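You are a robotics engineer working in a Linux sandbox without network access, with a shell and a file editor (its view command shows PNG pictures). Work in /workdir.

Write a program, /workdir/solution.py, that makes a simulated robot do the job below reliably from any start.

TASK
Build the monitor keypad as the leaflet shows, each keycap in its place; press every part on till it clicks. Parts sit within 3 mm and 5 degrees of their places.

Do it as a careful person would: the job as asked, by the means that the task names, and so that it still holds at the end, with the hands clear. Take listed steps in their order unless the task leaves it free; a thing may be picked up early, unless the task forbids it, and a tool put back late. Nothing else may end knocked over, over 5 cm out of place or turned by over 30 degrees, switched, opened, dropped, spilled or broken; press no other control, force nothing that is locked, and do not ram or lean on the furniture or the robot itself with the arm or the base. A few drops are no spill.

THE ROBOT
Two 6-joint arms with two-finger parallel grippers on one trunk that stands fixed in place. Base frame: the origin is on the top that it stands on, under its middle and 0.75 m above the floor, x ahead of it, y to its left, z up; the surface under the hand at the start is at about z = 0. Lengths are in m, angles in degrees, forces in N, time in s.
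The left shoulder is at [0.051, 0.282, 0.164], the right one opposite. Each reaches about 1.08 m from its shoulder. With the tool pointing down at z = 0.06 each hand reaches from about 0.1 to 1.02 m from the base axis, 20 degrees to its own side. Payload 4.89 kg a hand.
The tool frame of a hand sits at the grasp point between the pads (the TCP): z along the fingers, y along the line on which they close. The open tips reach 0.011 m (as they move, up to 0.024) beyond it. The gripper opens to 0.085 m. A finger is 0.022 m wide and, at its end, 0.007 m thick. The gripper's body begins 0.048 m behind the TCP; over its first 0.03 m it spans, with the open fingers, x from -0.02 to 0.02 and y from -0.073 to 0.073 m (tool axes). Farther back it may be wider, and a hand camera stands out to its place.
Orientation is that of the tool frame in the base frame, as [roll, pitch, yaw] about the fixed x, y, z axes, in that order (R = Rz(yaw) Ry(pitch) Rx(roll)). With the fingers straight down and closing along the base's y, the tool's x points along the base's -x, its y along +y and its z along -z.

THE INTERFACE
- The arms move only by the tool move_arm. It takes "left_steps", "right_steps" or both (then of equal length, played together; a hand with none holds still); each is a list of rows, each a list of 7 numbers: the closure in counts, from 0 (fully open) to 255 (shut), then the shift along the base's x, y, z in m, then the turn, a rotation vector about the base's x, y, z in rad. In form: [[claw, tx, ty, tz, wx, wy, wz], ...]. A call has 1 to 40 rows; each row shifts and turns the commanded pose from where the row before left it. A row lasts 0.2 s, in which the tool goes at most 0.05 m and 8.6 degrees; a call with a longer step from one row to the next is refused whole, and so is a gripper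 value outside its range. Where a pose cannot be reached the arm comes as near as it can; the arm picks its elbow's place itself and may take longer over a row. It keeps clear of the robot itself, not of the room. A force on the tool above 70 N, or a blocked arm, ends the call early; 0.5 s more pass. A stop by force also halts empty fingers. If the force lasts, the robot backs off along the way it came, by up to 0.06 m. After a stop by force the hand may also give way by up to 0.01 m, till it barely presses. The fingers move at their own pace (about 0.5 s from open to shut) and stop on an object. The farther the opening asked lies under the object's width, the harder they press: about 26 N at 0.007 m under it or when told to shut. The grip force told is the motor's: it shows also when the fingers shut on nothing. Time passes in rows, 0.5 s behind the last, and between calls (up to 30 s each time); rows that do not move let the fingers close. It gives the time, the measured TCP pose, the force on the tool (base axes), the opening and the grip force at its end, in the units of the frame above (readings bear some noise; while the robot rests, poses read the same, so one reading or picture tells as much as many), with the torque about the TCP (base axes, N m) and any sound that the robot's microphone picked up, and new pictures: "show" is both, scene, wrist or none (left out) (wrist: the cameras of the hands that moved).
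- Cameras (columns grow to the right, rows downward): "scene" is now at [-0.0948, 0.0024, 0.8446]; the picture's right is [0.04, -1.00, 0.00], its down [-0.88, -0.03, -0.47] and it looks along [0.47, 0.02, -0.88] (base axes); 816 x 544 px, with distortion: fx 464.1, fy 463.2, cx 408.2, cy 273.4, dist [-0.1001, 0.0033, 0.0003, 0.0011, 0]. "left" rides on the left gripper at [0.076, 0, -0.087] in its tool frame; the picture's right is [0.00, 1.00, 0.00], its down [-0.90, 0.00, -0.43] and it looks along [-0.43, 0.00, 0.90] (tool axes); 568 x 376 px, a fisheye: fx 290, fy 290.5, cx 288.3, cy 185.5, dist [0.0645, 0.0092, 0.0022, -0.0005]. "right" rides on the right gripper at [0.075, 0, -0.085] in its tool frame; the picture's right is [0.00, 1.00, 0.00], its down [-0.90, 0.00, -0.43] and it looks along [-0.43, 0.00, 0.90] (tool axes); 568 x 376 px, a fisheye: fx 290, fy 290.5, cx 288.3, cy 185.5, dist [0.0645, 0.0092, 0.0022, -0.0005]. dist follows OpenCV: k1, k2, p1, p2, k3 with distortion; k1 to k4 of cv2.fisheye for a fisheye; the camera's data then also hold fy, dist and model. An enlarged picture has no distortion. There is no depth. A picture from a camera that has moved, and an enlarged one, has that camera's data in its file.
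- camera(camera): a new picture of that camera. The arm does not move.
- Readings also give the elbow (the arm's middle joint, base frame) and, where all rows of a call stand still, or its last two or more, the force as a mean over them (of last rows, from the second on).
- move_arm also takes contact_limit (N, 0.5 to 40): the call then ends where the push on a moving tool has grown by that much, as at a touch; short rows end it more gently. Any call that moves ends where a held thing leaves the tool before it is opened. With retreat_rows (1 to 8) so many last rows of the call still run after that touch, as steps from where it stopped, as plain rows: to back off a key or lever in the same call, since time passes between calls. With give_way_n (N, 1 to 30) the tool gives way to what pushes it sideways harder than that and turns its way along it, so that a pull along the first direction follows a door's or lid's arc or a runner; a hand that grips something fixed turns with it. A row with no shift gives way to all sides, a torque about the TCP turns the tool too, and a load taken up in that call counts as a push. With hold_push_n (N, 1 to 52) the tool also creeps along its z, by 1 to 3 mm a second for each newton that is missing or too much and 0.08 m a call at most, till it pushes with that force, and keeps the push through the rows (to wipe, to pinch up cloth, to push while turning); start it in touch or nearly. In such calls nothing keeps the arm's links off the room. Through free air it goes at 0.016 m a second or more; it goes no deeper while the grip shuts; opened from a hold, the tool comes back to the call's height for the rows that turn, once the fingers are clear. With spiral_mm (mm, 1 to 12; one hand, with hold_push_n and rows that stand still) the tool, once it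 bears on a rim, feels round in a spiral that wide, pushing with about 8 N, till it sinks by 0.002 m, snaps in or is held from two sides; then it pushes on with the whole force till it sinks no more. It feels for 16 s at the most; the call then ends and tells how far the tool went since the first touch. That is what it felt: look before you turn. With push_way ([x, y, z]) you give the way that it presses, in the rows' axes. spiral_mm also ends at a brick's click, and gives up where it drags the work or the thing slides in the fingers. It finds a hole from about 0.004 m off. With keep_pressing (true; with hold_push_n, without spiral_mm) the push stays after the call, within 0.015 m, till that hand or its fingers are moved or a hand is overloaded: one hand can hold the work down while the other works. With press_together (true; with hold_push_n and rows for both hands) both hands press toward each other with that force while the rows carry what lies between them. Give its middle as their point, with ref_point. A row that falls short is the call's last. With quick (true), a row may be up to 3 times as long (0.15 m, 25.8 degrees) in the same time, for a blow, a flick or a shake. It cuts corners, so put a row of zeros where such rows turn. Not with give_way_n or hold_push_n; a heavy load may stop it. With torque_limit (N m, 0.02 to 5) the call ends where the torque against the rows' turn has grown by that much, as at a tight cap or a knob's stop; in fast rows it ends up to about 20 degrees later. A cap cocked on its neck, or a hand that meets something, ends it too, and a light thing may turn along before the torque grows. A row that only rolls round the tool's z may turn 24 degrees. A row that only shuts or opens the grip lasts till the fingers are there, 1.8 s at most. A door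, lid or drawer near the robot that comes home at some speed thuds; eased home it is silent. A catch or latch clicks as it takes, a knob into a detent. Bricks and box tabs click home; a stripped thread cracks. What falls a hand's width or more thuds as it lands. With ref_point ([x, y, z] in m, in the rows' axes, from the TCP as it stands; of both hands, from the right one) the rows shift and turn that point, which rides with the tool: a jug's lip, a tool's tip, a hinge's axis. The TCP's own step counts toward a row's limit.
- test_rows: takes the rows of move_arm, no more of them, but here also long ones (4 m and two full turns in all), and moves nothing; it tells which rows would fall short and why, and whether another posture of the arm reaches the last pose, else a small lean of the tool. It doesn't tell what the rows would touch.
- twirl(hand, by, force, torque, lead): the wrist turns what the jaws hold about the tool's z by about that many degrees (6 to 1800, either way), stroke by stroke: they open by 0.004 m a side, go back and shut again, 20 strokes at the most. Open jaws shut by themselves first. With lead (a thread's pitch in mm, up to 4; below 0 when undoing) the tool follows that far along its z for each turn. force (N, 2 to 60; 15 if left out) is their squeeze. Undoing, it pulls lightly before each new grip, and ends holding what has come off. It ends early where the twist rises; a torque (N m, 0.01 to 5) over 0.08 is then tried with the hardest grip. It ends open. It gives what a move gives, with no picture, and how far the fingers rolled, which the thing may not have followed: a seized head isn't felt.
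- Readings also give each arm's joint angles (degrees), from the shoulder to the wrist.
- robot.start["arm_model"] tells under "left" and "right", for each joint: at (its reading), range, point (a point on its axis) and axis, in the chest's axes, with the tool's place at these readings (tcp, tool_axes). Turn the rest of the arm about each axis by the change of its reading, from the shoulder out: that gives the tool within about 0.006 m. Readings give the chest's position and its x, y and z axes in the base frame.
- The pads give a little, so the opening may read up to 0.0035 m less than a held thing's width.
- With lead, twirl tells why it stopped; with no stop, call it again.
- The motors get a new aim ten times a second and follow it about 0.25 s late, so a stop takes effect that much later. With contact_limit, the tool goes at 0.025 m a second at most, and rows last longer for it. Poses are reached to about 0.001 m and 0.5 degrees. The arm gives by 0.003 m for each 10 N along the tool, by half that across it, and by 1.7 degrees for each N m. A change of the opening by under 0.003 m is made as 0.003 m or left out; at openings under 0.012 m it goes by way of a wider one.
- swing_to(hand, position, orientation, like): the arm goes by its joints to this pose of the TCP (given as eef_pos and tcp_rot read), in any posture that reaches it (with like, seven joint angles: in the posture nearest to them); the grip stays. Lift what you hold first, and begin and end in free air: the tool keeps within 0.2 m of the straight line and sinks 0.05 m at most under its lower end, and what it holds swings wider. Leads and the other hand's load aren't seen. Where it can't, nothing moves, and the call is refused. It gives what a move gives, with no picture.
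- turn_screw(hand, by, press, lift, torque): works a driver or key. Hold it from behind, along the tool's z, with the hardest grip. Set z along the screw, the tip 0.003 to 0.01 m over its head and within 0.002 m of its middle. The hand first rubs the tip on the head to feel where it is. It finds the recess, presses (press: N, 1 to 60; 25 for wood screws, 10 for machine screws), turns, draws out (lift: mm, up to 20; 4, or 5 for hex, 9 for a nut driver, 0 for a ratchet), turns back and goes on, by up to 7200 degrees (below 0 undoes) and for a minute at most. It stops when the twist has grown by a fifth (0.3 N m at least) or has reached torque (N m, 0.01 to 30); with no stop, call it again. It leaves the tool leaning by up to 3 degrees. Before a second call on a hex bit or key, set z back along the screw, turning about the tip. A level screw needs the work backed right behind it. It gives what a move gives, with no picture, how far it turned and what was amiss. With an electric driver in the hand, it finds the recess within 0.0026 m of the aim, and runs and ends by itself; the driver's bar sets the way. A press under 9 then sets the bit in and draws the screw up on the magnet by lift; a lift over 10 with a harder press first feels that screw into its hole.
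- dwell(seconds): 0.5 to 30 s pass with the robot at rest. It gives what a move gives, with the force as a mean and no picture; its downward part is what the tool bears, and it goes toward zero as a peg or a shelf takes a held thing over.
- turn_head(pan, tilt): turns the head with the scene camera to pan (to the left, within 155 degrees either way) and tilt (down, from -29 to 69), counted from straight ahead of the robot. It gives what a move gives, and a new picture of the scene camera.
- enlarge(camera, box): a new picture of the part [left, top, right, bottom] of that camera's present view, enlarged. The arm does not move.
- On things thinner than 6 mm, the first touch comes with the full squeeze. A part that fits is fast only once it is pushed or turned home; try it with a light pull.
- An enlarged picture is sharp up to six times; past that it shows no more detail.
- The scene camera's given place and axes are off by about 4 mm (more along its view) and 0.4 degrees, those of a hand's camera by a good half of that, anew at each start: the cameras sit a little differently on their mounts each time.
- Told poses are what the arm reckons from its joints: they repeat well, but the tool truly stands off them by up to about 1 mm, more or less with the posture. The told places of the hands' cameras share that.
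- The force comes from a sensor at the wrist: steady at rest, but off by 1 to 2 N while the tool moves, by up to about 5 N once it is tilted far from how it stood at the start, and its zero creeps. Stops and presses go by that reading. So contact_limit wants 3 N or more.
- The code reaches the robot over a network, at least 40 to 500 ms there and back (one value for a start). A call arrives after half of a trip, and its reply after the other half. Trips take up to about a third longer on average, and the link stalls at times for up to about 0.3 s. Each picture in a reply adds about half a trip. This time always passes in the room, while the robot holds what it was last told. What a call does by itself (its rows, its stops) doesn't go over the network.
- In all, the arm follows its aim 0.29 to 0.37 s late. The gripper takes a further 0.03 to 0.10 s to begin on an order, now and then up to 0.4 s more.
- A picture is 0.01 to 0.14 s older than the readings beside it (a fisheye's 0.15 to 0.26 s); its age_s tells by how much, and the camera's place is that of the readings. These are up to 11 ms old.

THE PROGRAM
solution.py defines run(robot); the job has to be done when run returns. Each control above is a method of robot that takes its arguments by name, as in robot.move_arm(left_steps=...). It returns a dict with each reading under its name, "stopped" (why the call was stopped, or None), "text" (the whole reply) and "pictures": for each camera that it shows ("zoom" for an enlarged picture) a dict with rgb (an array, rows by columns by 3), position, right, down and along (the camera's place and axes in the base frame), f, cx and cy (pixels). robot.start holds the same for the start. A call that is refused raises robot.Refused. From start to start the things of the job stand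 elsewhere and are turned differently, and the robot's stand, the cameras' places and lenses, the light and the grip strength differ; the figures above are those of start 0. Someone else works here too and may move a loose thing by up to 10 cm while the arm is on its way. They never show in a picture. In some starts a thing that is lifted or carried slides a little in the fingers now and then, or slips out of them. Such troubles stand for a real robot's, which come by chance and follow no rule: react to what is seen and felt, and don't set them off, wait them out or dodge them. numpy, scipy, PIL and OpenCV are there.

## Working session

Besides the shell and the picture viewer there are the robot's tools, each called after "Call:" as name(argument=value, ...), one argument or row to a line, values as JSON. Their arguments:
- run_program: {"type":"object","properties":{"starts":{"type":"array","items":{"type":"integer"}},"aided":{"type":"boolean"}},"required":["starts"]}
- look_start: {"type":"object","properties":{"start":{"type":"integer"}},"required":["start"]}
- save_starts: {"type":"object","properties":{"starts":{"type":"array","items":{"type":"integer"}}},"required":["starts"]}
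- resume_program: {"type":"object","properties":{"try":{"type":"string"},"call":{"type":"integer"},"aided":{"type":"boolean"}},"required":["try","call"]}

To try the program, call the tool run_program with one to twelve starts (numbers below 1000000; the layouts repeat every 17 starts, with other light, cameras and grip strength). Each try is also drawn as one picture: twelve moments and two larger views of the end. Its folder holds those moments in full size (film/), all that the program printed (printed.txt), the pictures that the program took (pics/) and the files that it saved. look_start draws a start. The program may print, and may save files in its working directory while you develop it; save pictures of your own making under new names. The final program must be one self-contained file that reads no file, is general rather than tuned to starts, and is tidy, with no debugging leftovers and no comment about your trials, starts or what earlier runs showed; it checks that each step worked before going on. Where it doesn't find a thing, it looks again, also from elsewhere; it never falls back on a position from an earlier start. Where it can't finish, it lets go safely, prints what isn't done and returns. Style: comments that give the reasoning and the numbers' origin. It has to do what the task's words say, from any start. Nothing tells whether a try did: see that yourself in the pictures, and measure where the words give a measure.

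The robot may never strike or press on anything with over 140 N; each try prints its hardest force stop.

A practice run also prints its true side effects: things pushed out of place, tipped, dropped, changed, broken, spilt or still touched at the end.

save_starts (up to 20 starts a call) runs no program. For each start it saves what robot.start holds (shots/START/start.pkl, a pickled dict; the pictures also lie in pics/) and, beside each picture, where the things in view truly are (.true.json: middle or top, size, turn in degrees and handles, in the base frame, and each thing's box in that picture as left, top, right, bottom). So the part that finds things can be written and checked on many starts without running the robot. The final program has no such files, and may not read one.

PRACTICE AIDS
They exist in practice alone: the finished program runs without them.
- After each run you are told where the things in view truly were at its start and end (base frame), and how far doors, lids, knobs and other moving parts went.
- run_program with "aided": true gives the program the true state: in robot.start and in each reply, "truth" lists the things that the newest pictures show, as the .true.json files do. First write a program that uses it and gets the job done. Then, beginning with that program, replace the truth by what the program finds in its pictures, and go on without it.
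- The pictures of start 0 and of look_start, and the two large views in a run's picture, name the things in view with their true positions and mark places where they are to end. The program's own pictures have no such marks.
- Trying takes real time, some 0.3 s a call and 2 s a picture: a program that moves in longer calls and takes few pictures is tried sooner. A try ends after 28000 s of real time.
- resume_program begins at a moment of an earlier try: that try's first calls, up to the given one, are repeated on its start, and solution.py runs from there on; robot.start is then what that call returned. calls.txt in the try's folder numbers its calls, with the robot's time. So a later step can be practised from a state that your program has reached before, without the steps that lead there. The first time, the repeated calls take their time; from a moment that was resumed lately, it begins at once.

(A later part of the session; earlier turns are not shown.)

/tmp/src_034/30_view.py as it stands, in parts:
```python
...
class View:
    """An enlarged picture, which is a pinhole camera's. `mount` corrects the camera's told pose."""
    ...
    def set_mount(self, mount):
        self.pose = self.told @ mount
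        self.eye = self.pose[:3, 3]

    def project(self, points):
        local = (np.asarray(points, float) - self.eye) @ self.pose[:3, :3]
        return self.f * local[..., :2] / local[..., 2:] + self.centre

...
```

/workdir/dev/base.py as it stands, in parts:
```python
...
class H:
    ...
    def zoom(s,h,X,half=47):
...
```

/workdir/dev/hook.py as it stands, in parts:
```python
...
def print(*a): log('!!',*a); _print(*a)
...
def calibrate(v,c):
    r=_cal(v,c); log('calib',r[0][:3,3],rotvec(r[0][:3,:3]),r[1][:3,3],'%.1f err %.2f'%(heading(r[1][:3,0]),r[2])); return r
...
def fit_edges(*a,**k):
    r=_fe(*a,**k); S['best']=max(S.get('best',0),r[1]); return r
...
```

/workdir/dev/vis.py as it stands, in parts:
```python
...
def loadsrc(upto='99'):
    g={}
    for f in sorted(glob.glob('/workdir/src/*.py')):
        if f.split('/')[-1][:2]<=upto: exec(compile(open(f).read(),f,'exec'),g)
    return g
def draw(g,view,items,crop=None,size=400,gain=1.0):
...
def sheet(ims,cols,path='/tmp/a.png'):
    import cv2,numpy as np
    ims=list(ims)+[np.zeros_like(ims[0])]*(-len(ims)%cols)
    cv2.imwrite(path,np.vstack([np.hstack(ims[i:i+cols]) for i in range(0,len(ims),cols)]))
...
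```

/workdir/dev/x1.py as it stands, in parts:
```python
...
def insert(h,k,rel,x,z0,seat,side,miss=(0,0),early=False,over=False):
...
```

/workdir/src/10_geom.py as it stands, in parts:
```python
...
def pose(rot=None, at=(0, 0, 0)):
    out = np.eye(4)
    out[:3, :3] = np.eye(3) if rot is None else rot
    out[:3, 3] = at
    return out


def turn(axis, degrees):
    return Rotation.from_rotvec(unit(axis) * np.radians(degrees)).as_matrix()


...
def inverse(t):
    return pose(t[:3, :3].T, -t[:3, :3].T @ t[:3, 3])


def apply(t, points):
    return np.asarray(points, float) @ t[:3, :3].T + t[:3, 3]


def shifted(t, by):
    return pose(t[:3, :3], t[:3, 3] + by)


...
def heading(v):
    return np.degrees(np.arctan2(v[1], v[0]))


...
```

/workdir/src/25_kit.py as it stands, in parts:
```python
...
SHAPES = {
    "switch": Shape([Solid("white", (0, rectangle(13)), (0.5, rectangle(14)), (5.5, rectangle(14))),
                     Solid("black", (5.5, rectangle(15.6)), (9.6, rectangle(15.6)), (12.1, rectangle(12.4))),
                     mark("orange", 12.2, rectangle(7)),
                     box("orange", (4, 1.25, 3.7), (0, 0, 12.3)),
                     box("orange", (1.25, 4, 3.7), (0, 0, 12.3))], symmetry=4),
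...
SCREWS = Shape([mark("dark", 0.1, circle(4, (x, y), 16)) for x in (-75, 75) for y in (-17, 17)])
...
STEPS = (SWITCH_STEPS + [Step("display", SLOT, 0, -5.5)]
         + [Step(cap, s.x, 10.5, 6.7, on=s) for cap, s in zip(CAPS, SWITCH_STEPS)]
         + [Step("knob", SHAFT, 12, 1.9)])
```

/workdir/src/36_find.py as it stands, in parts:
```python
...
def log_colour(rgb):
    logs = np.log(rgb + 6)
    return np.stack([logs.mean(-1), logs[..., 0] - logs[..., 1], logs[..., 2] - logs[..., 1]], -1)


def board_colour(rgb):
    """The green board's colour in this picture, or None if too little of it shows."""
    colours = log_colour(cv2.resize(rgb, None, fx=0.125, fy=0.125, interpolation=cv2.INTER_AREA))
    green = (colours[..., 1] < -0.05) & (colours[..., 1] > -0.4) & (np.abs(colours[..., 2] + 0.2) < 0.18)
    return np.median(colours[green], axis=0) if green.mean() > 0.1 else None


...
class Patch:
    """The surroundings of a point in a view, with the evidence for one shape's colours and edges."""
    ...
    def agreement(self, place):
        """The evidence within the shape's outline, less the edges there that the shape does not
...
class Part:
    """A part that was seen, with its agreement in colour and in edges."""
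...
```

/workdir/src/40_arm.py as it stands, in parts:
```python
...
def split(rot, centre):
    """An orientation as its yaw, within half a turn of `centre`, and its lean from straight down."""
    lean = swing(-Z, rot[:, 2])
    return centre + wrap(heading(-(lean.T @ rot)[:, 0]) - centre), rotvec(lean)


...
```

View /tmp/a.png

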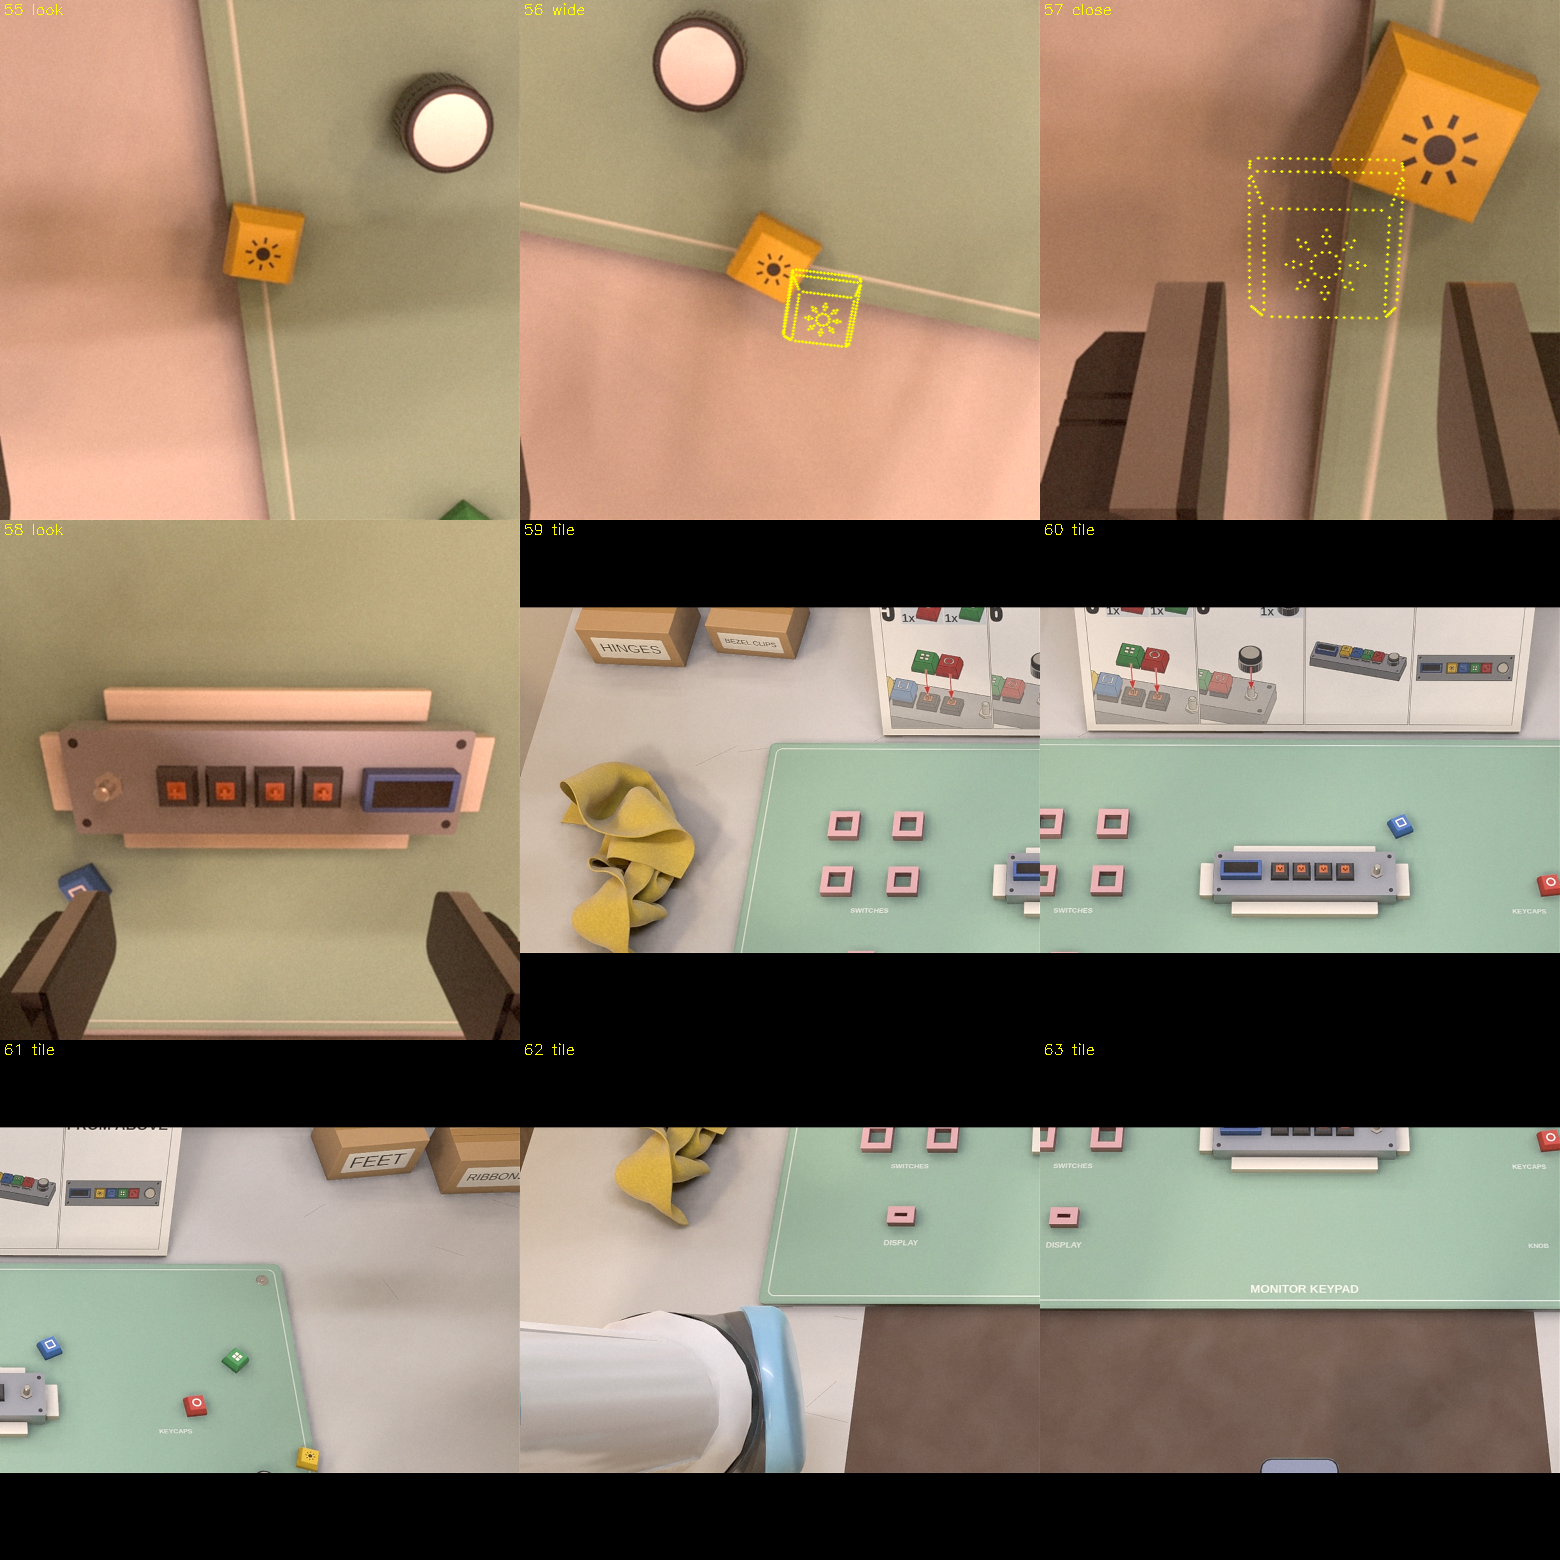

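```bash
cd /workdir; cat > dev/t7.py <<'E'
import sys,glob,json; sys.path.insert(0,'/workdir/dev')
from vis import *
g=loadsrc('39'); globals().update(g)
np.set_printoptions(precision=2,suppress=True)
def new(rgb):
    colours = log_colour(cv2.resize(rgb, None, fx=0.125, fy=0.125, interpolation=cv2.INTER_AREA)).reshape(-1,3)
    tint = np.median(colours[np.abs(colours[:, 1] - np.percentile(colours[:, 1], 20)) < 0.05, 1:], axis=0)
    m=(np.abs(colours[:, 1:] - tint) < (0.1, 0.15)).all(1)
    return np.median(colours[m], axis=0), m.mean()
def rd(f): return cv2.imread(f)[...,::-1].astype(np.float32)
for d in sorted(glob.glob('runs/035_*')+glob.glob('runs/024_*')+glob.glob('runs/022_*')):
    z=sorted(glob.glob(d+'/pics/*zoom.png'))
    out=[]
    for rgb in (np.vstack([rd(f) for f in z[:6]]),rd(z[6]),rd(z[9])):
        o=board_colour(rgb); n,s=new(rgb)
        out.append('%s %.2f d%s'%(n,s,'None' if o is None else '%.2f'%np.abs(n-o).max()))
    print(d[5:],' | '.join(out))
E
python3 dev/t7.py; cat runs/035_start57/calls.txt | awk '{print $1,$4}' | awk '{ if ($2==p) n++; else { if (p) printf "%s:%s x%d; ", f,substr(p,1,4),n; n=1; p=$2; f=$1 } }' | cut -c2600-5200; ls runs/035_start57/pics | grep png | tr '\n' ' ' | cut -c800-1800
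```

```text
022_start38 [ 4.85 -0.19 -0.15] 0.34 d0.00 | [ 4.69 -0.18 -0.16] 0.65 d0.00 | [ 4.78 -0.17 -0.16] 0.63 d0.00
022_start40 [ 4.82 -0.21 -0.13] 0.36 d0.00 | [ 4.66 -0.2  -0.17] 0.66 d0.01 | [ 4.71 -0.15 -0.2 ] 0.65 d0.00
022_start42 [ 4.97 -0.17 -0.15] 0.40 d0.00 | [ 4.59 -0.19 -0.15] 0.68 d0.03 | [ 4.9  -0.17 -0.17] 0.66 d0.01
022_start43 [ 4.68 -0.24 -0.15] 0.37 d0.00 | [ 4.67 -0.2  -0.16] 0.67 d0.01 | [ 4.62 -0.19 -0.19] 0.64 d0.01
022_start45 [ 4.72 -0.19 -0.12] 0.35 d0.00 | [ 4.49 -0.16 -0.17] 0.65 d0.00 | [ 4.52 -0.13 -0.18] 0.65 d0.00
022_start47 [ 4.8  -0.19 -0.16] 0.36 d0.00 | [ 4.62 -0.15 -0.16] 0.67 d0.00 | [ 4.58 -0.2  -0.17] 0.64 d0.02
024_start22 [ 4.89 -0.14 -0.19] 0.35 d0.00 | [ 4.63 -0.19 -0.16] 0.67 d0.01 | [ 4.54 -0.18 -0.15] 0.67 d0.01
024_start24 [ 4.84 -0.17 -0.16] 0.35 d0.00 | [ 4.74 -0.17 -0.18] 0.65 d0.00 | [ 4.79 -0.17 -0.18] 0.67 d0.00
024_start27 [ 4.74 -0.21 -0.13] 0.36 d0.00 | [ 4.77 -0.19 -0.16] 0.68 d0.00 | [ 4.8  -0.11 -0.19] 0.68 d0.00
024_start46 [ 4.95 -0.15 -0.18] 0.37 d0.00 | [ 4.74 -0.15 -0.21] 0.67 d0.00 | [ 4.86 -0.12 -0.23] 0.66 d0.00
024_start48 [ 4.83 -0.26 -0.13] 0.37 d0.00 | [ 4.66 -0.21 -0.17] 0.67 d0.03 | [ 4.63 -0.24 -0.15] 0.65 d0.04
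024_start49 [ 4.6  -0.16 -0.2 ] 0.39 d0.00 | [ 4.76 -0.16 -0.23] 0.63 d0.00 | [ 4.72 -0.16 -0.21] 0.66 d0.00
035_start55 [ 4.89 -0.18 -0.15] 0.35 d0.00 | [ 4.68 -0.17 -0.15] 0.67 d0.00 | [ 4.7  -0.19 -0.16] 0.64 d0.01
035_start56 [ 4.72 -0.19 -0.13] 0.36 d0.00 | [ 4.62 -0.17 -0.16] 0.63 d0.00 | [ 4.54 -0.2  -0.13] 0.65 d0.01
035_start57 [ 4.88 -0.18 -0.18] 0.37 d0.00 | [ 4.57 -0.18 -0.18] 0.67 d0.01 | [ 4.56 -0.15 -0.22] 0.66 d0.00
035_start58 [ 4.8  -0.21 -0.14] 0.34 d0.00 | [ 4.6  -0.14 -0.19] 0.69 d0.00 | [ 4.74 -0.17 -0.19] 0.65 d0.00
035_start59 [ 4.8  -0.19 -0.13] 0.40 d0.00 | [ 4.59 -0.17 -0.15] 0.70 d0.00 | [ 4.6  -0.16 -0.15] 0.65 d0.00
035_start60 [ 4.79 -0.19 -0.16] 0.38 d0.00 | [ 4.77 -0.15 -0.16] 0.64 d0.00 | [ 4.51 -0.23 -0.14] 0.67 d0.02
035_start61 [ 5.06 -0.2  -0.11] 0.35 d0.00 | [ 5.02 -0.17 -0.17] 0.70 d0.00 | [ 4.85 -0.21 -0.14] 0.69 d0.02
035_start62 [ 4.75 -0.2  -0.13] 0.34 d0.00 | [ 4.54 -0.18 -0.15] 0.65 d0.01 | [ 4.64 -0.16 -0.16] 0.64 d0.00
035_start63 [ 4.94 -0.21 -0.14] 0.35 d0.00 | [ 4.66 -0.19 -0.16] 0.67 d0.04 | [ 4.69 -0.18 -0.17] 0.66 d0.01
035_start64 [ 4.85 -0.18 -0.15] 0.35 d0.00 | [ 4.63  0.12 -0.35] 0.65 dNone | [ 4.85 -0.13 -0.2 ] 0.66 d0.00
035_start65 [ 5.   -0.16 -0.14] 0.38 d0.00 | [ 4.87 -0.17 -0.19] 0.67 d0.00 | [ 4.88 -0.17 -0.17] 0.68 d0.00
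035_start66 [ 4.86 -0.27 -0.13] 0.37 d0.00 | [ 4.58 -0.15 -0.21] 0.64 d0.00 | [ 4.57 -0.27 -0.17] 0.65 d0.05
 558:enla x1; 559:move x1; 560:turn x1; 561:enla x6; 567:test x2; 569:move x1; 570:enla x1; 571:move x1; 572:enla x1; 573:move x2; 575:enla x1; 576:move x1; 577:turn x1; 578:enla x6; 584:test x2; 586:move x1; 587:enla x1; 588:move x1; 589:enla x1; 590:test x1; 591:move x1; 592:enla x1; 593:move x10; 603:enla x1; 604:move x1; 605:turn x1; 606:enla x6; 612:test x2; 614:move x1; 615:enla x1; 616:move x1; 617:enla x1; 618:test x1; 619:move x1; 620:enla x1; 621:move x8; 629:enla x2; 631:move x33; 664:enla x1; 665:test x2; 667:move x1; 668:enla x1; 669:move x1; 670:enla x1; 671:test x1; 672:move x1; 673:enla x1; 674:move x8; 682:enla x2; 684:move x36; 720:enla x1; 721:test x2; 723:move x1; 724:enla x1; 725:move x1; 726:enla x1; 727:test x1; 728:move x1; 729:enla x1; 730:move x8; 738:enla x2; 740:move x27; 767:enla x1; 
_zoom.png 426_scene.png 427_zoom.png 428_zoom.png 429_zoom.png 430_zoom.png 431_zoom.png 432_zoom.png 436_zoom.png 438_zoom.png 442_zoom.png 445_zoom.png 447_scene.png 448_zoom.png 449_zoom.png 450_zoom.png 451_zoom.png 452_zoom.png 453_zoom.png 457_zoom.png 459_zoom.png 462_zoom.png 474_zoom.png 476_scene.png 477_zoom.png 478_zoom.png 479_zoom.png 480_zoom.png 481_zoom.png 482_zoom.png 486_zoom.png 488_zoom.png 491_zoom.png 503_zoom.png 505_scene.png 506_zoom.png 507_zoom.png 508_zoom.png 509_zoom.png 510_zoom.png 511_zoom.png 515_zoom.png 517_zoom.png 520_zoom.png 532_zoom.png 534_scene.png 535_zoom.png 536_zoom.png 537_zoom.png 538_zoom.png 539_zoom.png 540_zoom.png 544_zoom.png 546_zoom.png 549_zoom.png 552_scene.png 553_zoom.png 554_zoom.png 555_zoom.png 556_zoom.png 557_zoom.png 558_zoom.png 562_zoom.png 564_zoom.png 567_zoom.png 579_zoom.png 581_scene.png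 582_zoom.png 583_zoom.png 584_zoom.png 585_zoom.png 586_zoom.png 587_zoom.png 591_zoom.png 593_zoom.png 596_zoom.png 608_zoom.
```

```bash
cd /workdir; cat runs/035_start57/calls.txt | awk '{print $1,$4}' | awk '{ if ($2==p) n++; else { if (p) printf "%s:%s x%d; ", f,substr(p,1,4),n; n=1; p=$2; f=$1 } }' | cut -c1400-2300; echo; ls runs/035_start57/pics | grep png | tr '\n' ' ' | cut -c560-900; python3 - <<'E'
import cv2,glob,numpy as np
fs=[f for f in sorted(glob.glob('runs/035_start57/pics/*zoom.png')) if 340<int(f.split('/')[-1][:3])<476 and cv2.imread(f).shape[0]==cv2.imread(f).shape[1]]
ims=[]
for f in fs[:20]:
    im=cv2.resize(cv2.imread(f),(320,320),interpolation=cv2.INTER_AREA); cv2.putText(im,f.split('/')[-1][:3],(3,16),0,.6,(0,255,255),2); ims.append(im)
while len(ims)%5: ims.append(ims[0]*0)
cv2.imwrite('/tmp/a.png',np.vstack([np.hstack(ims[i:i+5]) for i in range(0,len(ims),5)]))
E
```

```text
44:enla x2; 346:move x31; 377:enla x1; 378:move x2; 380:enla x1; 381:move x1; 382:turn x1; 383:enla x6; 389:test x2; 391:move x1; 392:enla x1; 393:move x1; 394:enla x1; 395:test x1; 396:move x1; 397:enla x1; 398:move x2; 400:enla x1; 401:move x1; 402:turn x1; 403:enla x6; 409:test x2; 411:move x1; 412:enla x1; 413:move x1; 414:enla x1; 415:test x1; 416:move x1; 417:enla x1; 418:move x10; 428:enla x1; 429:move x1; 430:turn x1; 431:enla x6; 437:test x2; 439:move x1; 440:enla x1; 441:move x1; 442:enla x1; 443:test x1; 444:move x1; 445:enla x1; 446:move x10; 456:enla x1; 457:move x1; 458:turn x1; 459:enla x6; 465:test x2; 467:move x1; 468:enla x1; 469:move x1; 470:enla x1; 471:test x1; 472:move x1; 473:enla x1; 474:move x10; 484:enla x1; 485:move x1; 486:turn x1; 487:enla x6; 493:test x2; 495:move x1; 496:enla x1; 497:move x1; 498:enla x1; 499:move x2; 501:enla x1; 502:move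 x1; 503:turn x1; 5

ng 269_zoom.png 271_zoom.png 274_zoom.png 284_zoom.png 285_zoom.png 309_zoom.png 315_zoom.png 317_zoom.png 320_zoom.png 330_zoom.png 331_zoom.png 366_zoom.png 372_zoom.png 374_zoom.png 377_zoom.png 387_zoom.png 388_zoom.png 421_zoom.png 424_zoom.png 426_scene.png 427_zoom.png 428_zoom.png 429_zoom.png 430_zoom.png 431_zoom.png 432_zoom.png
```

View /tmp/a.png

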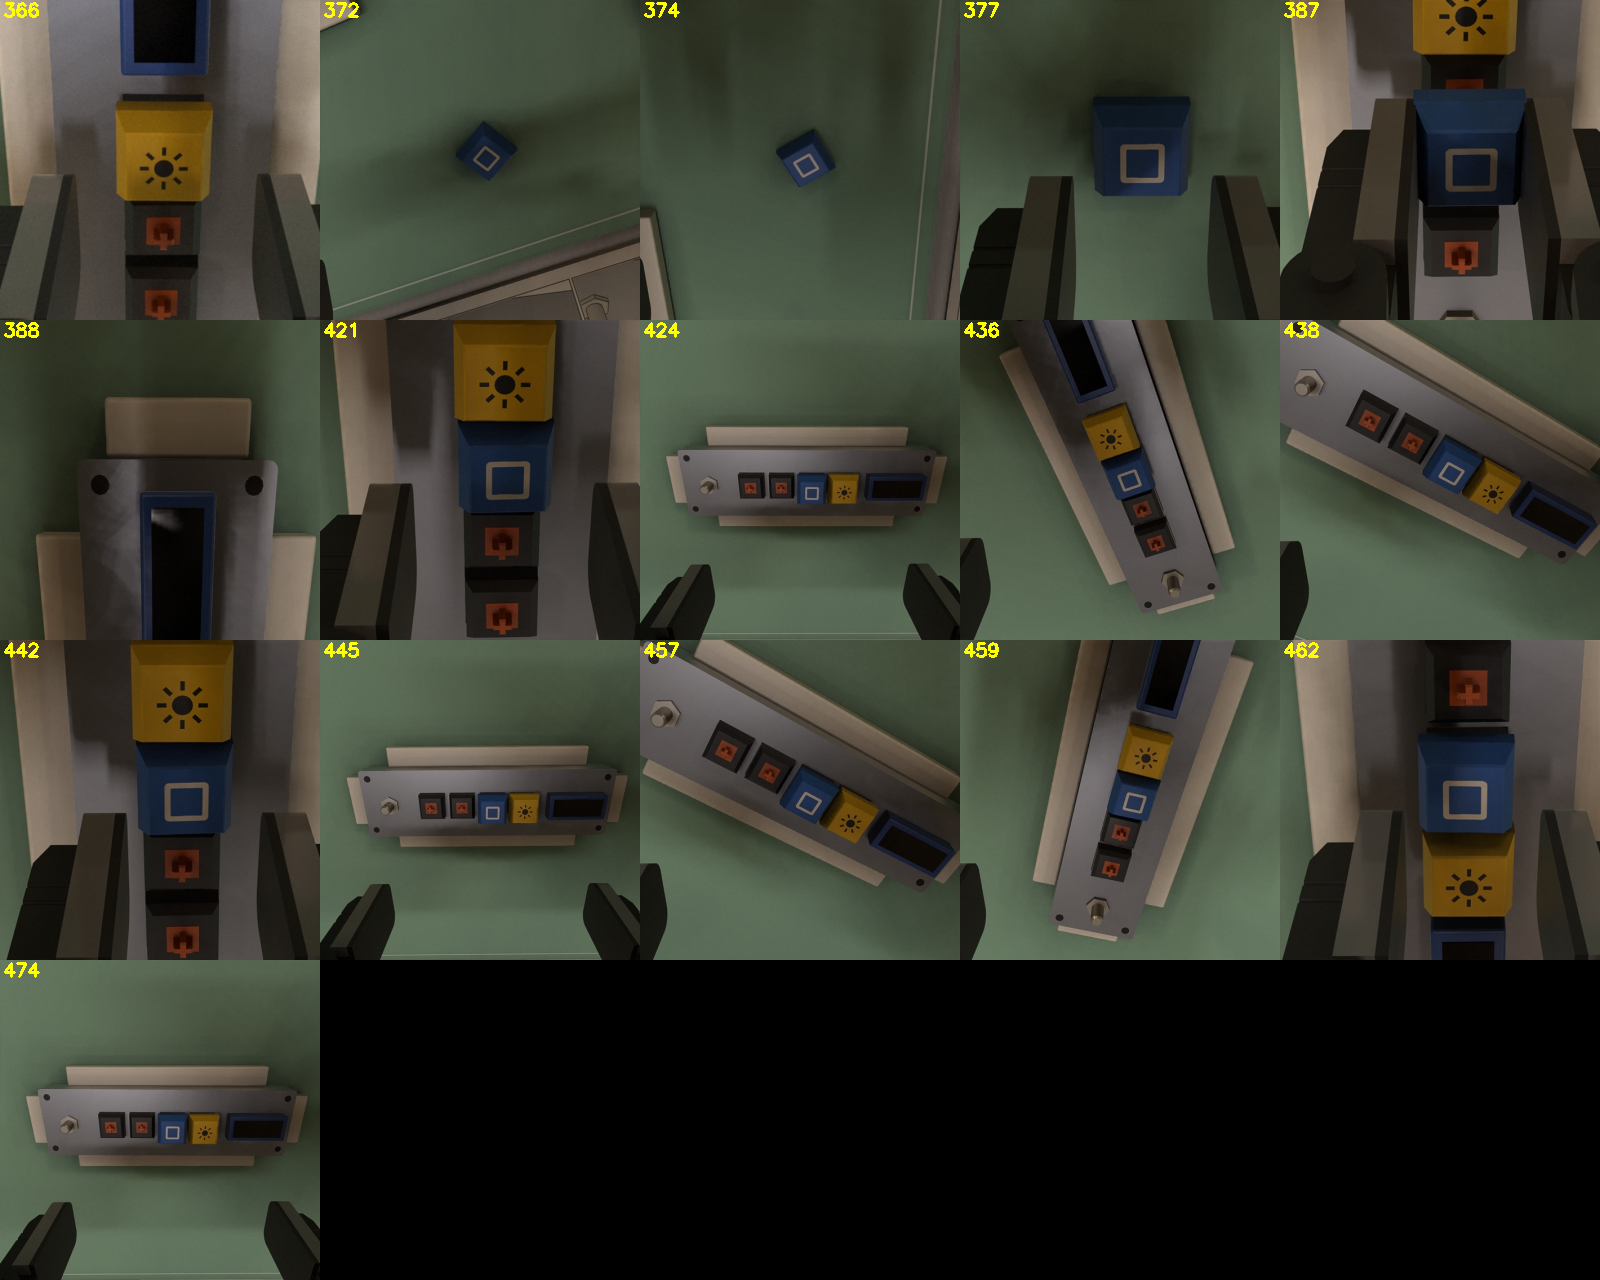

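```bash
cd /workdir; grep -n "hiding" src/*.py | cut -c1-140; cat runs/035_start57/pics/421_zoom.json | head -c 600; echo; cat > dev/t8.py <<'E'
import sys,glob,json; sys.path.insert(0,'/workdir/dev')
from vis import *
g=loadsrc('39'); globals().update(g)
np.set_printoptions(precision=2,suppress=True)
def vw(f):
    j=json.load(open(f[:-3]+'json')); j['rgb']=cv2.imread(f)[...,::-1]; return View(j)
d='runs/035_start57'; z=sorted(glob.glob(d+'/pics/*zoom.png'))
case=pose(turn(Z,-90),(328,45,25)); vs=[vw(f) for f in z[9:12]]
mount,case,err=calibrate(vs,case); print(case[:3,3],err)
board=board_colour(vs[0].rgb)
for n in (421,442):
    v=vw(d+'/pics/%d_zoom.png'%n); v.set_mount(mount); v.board=board
    step=STEPS[6]; shape=SHAPES['blue']; seat=case@step.seat
    for hiding in ((),[(SHAPES['yellow'],case@STEPS[5].seat)]):
        place, edges = max((fit_edges([v], shape, guess, (1.6, 1.0, 0.6, 0.5), (guess, [0.7, 0.7, 3, 4, 4, 3]),hiding) for guess in (shifted(seat, rise * Z) for rise in (0, -2, 2, 4))), key=lambda f: f[1])
        a=Patch(v, shape, apply(seat, shape.middle), 6, 2.0).agreement(place)
        print(n,(inverse(seat)@place)[:3,3],'edges %.2f agree %.2f merit %.3f'%(edges,a,Part('blue',place,a,edges).merit))
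    px=v.project(apply(seat,[(0,0,9.6),(5.5,0,9.6),(0,5.5,9.6),(8,0,6)])).astype(int)
    print(log_colour(np.array([v.rgb[y-4:y+4,x-4:x+4].mean((0,1)) for x,y in px]))-board)
E
python3 dev/t8.py; grep -h "inspect" runs/03[1-6]*/log.txt runs/02[2-9]*/log.txt | awk '{print $NF, $(NF-2)}' | sort -n | head -24 | tr '\n' ';'
```

```text
src/30_view.py:42:def match_edges(view, shape, place, reach, hiding=()):
src/30_view.py:52:    for other, other_place in hiding:
src/30_view.py:77:def fit_edges(views, shape, place, reaches=(1.6, 1.0, 0.6, 0.35, 0.35), prior=None, hiding=()):
src/30_view.py:86:        matches = [(view, *match_edges(view, shape, place, reach, hiding)) for view in views]
{"position": [0.3278, 0.1216, 0.1648], "right": [1.0, -0.0022, -0.0008], "down": [-0.0016, -0.9052, 0.4249], "along": [-0.0017, -0.4249, -0.9052], "f": 1377.4, "cx": 292.7, "cy": 176.7, "age_s": 0.228}
[328.12  45.97  25.  ] 0.057796138178236145
421 [-0.06  0.31  0.31] edges 0.78 agree 0.56 merit 0.370
421 [-0.07  0.31  0.33] edges 0.86 agree 0.56 merit 0.429
[[-0.97 -0.23  0.64]
 [-1.15 -0.19  0.61]
 [-1.03 -0.25  0.61]
 [-1.15 -0.18  0.62]]
442 [-0.11 -0.08  0.13] edges 0.36 agree 0.37 merit 0.061
442 [-0.09 -0.16  0.09] edges 0.36 agree 0.36 merit 0.063
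[[-0.8  -0.2   0.63]
 [-0.86 -0.23  0.63]
 [-0.94 -0.15  0.57]
 [-0.86 -0.22  0.62]]
0.00 -0.00;0.02 0.30;0.07 0.75;0.10 1.06;0.14 1.42;0.17 1.25;0.22 1.37;0.23 1.32;0.23 1.44;0.23 1.65;0.24 1.39;0.24 1.42;0.25 1.44;0.26 1.34;0.26 1.46;0.26 1.49;0.26 1.50;0.26 1.57;0.27 1.20;0.27 1.42;0.27 1.48;0.28 1.13;0.28 1.42;0.28 1.44;
```

```bash
cd /workdir; awk '$1>=343 && $1<=378 {printf "%s:%s(%.1f) ",$1,substr($4,1,1),$2-t} {t=$2}' runs/035_start57/calls.txt; echo; echo; awk '$1>=287 && $1<=324 {printf "%s:%s(%.1f) ",$1,substr($4,1,1),$2-t} {t=$2}' runs/035_start57/calls.txt; cat > solution.py <<'E'
def run(robot):
    s=robot.start
    print({k:s[k] for k in s if k in('heard','left_eef_pos','left_wrist_force','left_grip_width','stopped','time_s')})
    print([ (t['name'],t.get('middle')) for t in s.get('truth',[])][:12])
    for i in range(6):
        r=robot.move_arm(left_steps=[[255,0,0,-0.001,0,0,0],[255,0,0,0,0,0,0],[255,0,0,0,0,0,0]])
        print(r['left_eef_pos'],r['left_wrist_force'],r.get('heard'))
        if r['left_wrist_force'][2]>3: break
E
```

```text
343:m(2.0) 344:e(0.2) 345:e(0.3) 346:m(1.5) 347:m(1.3) 348:m(1.4) 349:m(1.4) 350:m(1.3) 351:m(1.4) 352:m(1.3) 353:m(1.4) 354:m(1.4) 355:m(1.3) 356:m(1.6) 357:m(1.6) 358:m(1.5) 359:m(1.4) 360:m(1.3) 361:m(1.4) 362:m(1.4) 363:m(1.3) 364:m(1.4) 365:m(1.4) 366:m(1.3) 367:m(1.6) 368:m(1.3) 369:m(1.4) 370:m(1.4) 371:m(1.4) 372:m(1.3) 373:m(1.4) 374:m(1.3) 375:m(1.6) 376:m(1.1) 377:e(0.2) 378:m(1.3) 

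287:m(1.1) 288:m(5.8) 289:m(2.2) 290:e(0.1) 291:e(0.3) 292:m(1.5) 293:m(1.4) 294:m(1.3) 295:m(1.4) 296:m(1.4) 297:m(1.3) 298:m(1.4) 299:m(1.4) 300:m(1.4) 301:m(1.3) 302:m(1.4) 303:m(1.3) 304:m(1.2) 305:m(1.6) 306:m(1.1) 307:m(1.4) 308:m(1.4) 309:m(1.3) 310:m(1.4) 311:m(1.4) 312:m(1.3) 313:m(1.4) 314:m(1.4) 315:m(1.5) 316:m(1.4) 317:m(1.4) 318:m(1.3) 319:m(1.4) 320:m(1.4) 321:m(1.4) 322:m(1.3) 323:m(1.6) 324:m(1.2) 
```

Call:
resume_program(
  try="035_start57",
  call=367,
  aided=true,
)

```text
start 57: the program ran to its end; ended at 591 s after 6 calls; force stops 0; side effects: kp blue is still touched; picture: runs/037_start57/film.png
truly, at the start (base frame, m): black key switch middle [0.355, 0.377, 0.008], turned -147.0 degrees; black key switch middle [0.434, 0.216, 0.015], turned -56.0 degrees; black key switch middle [0.194, 0.214, 0.015], turned -54.0 degrees; black key switch middle [0.402, 0.044, 0.015], turned -97.0 degrees; yellow keycap middle [0.276, -0.156, 0.012], turned 55.0 degrees; blue keycap middle [0.43, 0.132, 0.012], turned -151.0 degrees; green keycap middle [0.333, -0.272, 0.012], turned -82.0 degrees; red keycap middle [0.368, -0.172, 0.012], turned 156.0 degrees; blue display module middle [0.222, 0.086, 0.015], turned -97.0 degrees; black volume knob middle [0.287, -0.217, 0.015], turned -31.0 degrees; hinges carton middle [0.628, 0.515, 0.026], turned -93.0 degrees; bezel clips carton middle [0.638, 0.395, 0.021], turned -96.0 degrees; leaflet middle [0.596, 0.045, 0.133], turned -90.0 degrees; yellow cloth middle [0.354, 0.472, 0.022], its own corners [[0.244, 0.441, 0.001], [0.368, 0.435, 0.001], [0.398, 0.552, 0.001], [0.325, 0.418, 0.022]], 18% lying open; feet carton middle [0.638, -0.385, 0.025], turned -83.0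 degrees; grey keypad case middle [0.328, 0.045, 0.022], turned -90.0 degrees
truly, at the end (base frame, m): black key switch middle [0.328, 0.048, 0.026], turned 180.0 degrees; black key switch middle [0.328, 0.009, 0.028], turned 0.0 degrees; black key switch middle [0.328, 0.029, 0.028], turned 0.0 degrees; yellow keycap middle [0.328, 0.067, 0.036], turned -90.0 degrees; blue keycap middle [0.328, 0.048, 0.035], turned 180.0 degrees; green keycap middle [0.333, -0.272, 0.012], turned -82.0 degrees; red keycap middle [0.368, -0.172, 0.012], turned 156.0 degrees; blue display module middle [0.328, 0.101, 0.027], turned -90.0 degrees; black volume knob middle [0.287, -0.217, 0.015], turned -31.0 degrees; grey keypad case middle [0.328, 0.045, 0.022], turned -90.0 degrees; green kit board middle [0.328, 0.045, 0.008], turned -90.0 degrees; leaflet middle [0.596, 0.045, 0.133], turned -90.0 degrees; feet carton middle [0.638, -0.385, 0.025], turned -83.0 degrees; ribbons carton middle [0.618, -0.505, 0.025], turned -88.0 degrees; yellow cloth middle [0.354, 0.472, 0.022], its own corners [[0.244, 0.441, 0.001], [0.368, 0.435, 0.001], [0.398, 0.552, 0.001], [0.325, 0.418, 0.022]], 18% lying open
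{'stopped': None, 'time_s': 582.9, 'left_eef_pos': [0.3276, 0.0457, 0.0693], 'left_wrist_force': [0.2, 1.4, -0.2], 'left_grip_width': 0.0, 'heard': 'snap'}
[('black key switch', None), ('black key switch', None), ('black key switch', None), ('black key switch', None), ('yellow keycap', None), ('blue keycap', None), ('green keycap', None), ('red keycap', None), ('blue display module', None), ('black volume knob', None), ('grey keypad case', None), ('green kit board', None)]
[0.3276, 0.0457, 0.0693] [-0.2, 1.3, -0.2] None
[0.3277, 0.0455, 0.0672] [0.4, 0.7, 0.5] None
[0.3275, 0.0452, 0.0661] [0.4, 1.2, 1.0] None
[0.3276, 0.0455, 0.0654] [0.5, 1.1, 1.0] None
[0.3276, 0.0453, 0.0645] [0.2, 0.7, 1.5] None
[0.3276, 0.0453, 0.0643] [0.0, 1.2, 3.4] None
```

```bash
cd /workdir; cat >> dev/t8.py <<'E'
print('--- sensitivity')
v=vw(d+'/pics/388_zoom.png'); v.set_mount(mount)
c2,e=fit_edges([v], SCREWS, case, (2.5, 1.6, 1.0, 0.6, 0.4, 0.4),(case, [3, 3, 0.2, 0.05, 0.05, 0.5])); print('case',c2[:3,3],heading(c2[:3,0]),e)
ims=[]
for n in (421,442):
    v=vw(d+'/pics/%d_zoom.png'%n); v.set_mount(mount); v.board=board
    for dd in ((0,0,0),(0,0,1),(0,0,-1),(0,.7,0),(0,-.7,0),(.7,0,0),(-.7,0,0)):
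        seat=shifted(c2,dd)@step.seat
        fits=[fit_edges([v], shape, guess, (1.6, 1.0, 0.6, 0.5), (guess, [0.7, 0.7, 3, 4, 4, 3])) for guess in (shifted(seat, rise * Z) for rise in (0, -2, 2, 4))]
        place,edges=max(fits,key=lambda f:f[1])
        a=Patch(v, shape, apply(seat, shape.middle), 6, 2.0).agreement(place)
        print(n,dd,(inverse(seat)@place)[:3,3],[round(float(f[1]),2) for f in fits],'agree %.2f merit %.3f'%(a,Part('blue',place,a,edges).merit))
        if dd==(0,0,0): ims+=[draw(g,v,[],(place[:3,3],20),600),draw(g,v,[(shape,place)],(place[:3,3],20),600)]
sheet(ims,2)
E
python3 dev/t8.py | sed -n '/sensitivity/,$p'
```

```text
--- sensitivity
case [328.21  45.59  25.01] -89.92248808151788 1.0
421 (0, 0, 0) [-0.14  0.22 -0.11] [0.77, 0.76, 0.38, 0.26] agree 0.53 merit 0.364
421 (0, 0, 1) [-0.18  0.22 -1.06] [0.8, 0.77, 0.31, 0.34] agree 0.52 merit 0.383
421 (0, 0, -1) [-0.18  0.22  0.94] [0.77, 0.28, 0.8, 0.31] agree 0.55 merit 0.383
421 (0, 0.7, 0) [0.1  0.23 0.57] [0.75, 0.5, 0.76, 0.27] agree 0.52 merit 0.355
421 (0, -0.7, 0) [-0.47  0.22 -0.7 ] [0.75, 0.74, 0.5, 0.34] agree 0.56 merit 0.349
421 (0.7, 0, 0) [-0.1  -0.47 -0.17] [0.77, 0.74, 0.4, 0.27] agree 0.51 merit 0.367
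421 (-0.7, 0, 0) [-0.09 -0.1  -0.17] [0.4, 0.37, 0.28, 0.22] agree 0.32 merit 0.075
442 (0, 0, 0) [-0.23  0.53 -0.29] [0.71, 0.3, 0.3, 0.26] agree 0.57 merit 0.322
442 (0, 0, 1) [-0.01  0.53 -1.62] [0.18, 0.44, 0.28, 0.29] agree 0.55 merit 0.135
442 (0, 0, -1) [-0.01  0.53  0.38] [0.44, 0.23, 0.18, 0.28] agree 0.56 merit 0.135
442 (0, 0.7, 0) [0.08 0.51 0.29] [0.74, 0.22, 0.73, 0.29] agree 0.54 merit 0.345
442 (0, -0.7, 0) [-0.09  0.27  4.05] [0.17, 0.25, 0.32, 0.35] agree 0.28 merit 0.047
442 (0.7, 0, 0) [-0.23 -0.17 -0.3 ] [0.72, 0.72, 0.38, 0.28] agree 0.59 merit 0.328
442 (-0.7, 0, 0) [ 0.    0.09 -0.65] [0.33, 0.37, 0.31, 0.23] agree 0.37 merit 0.066
```

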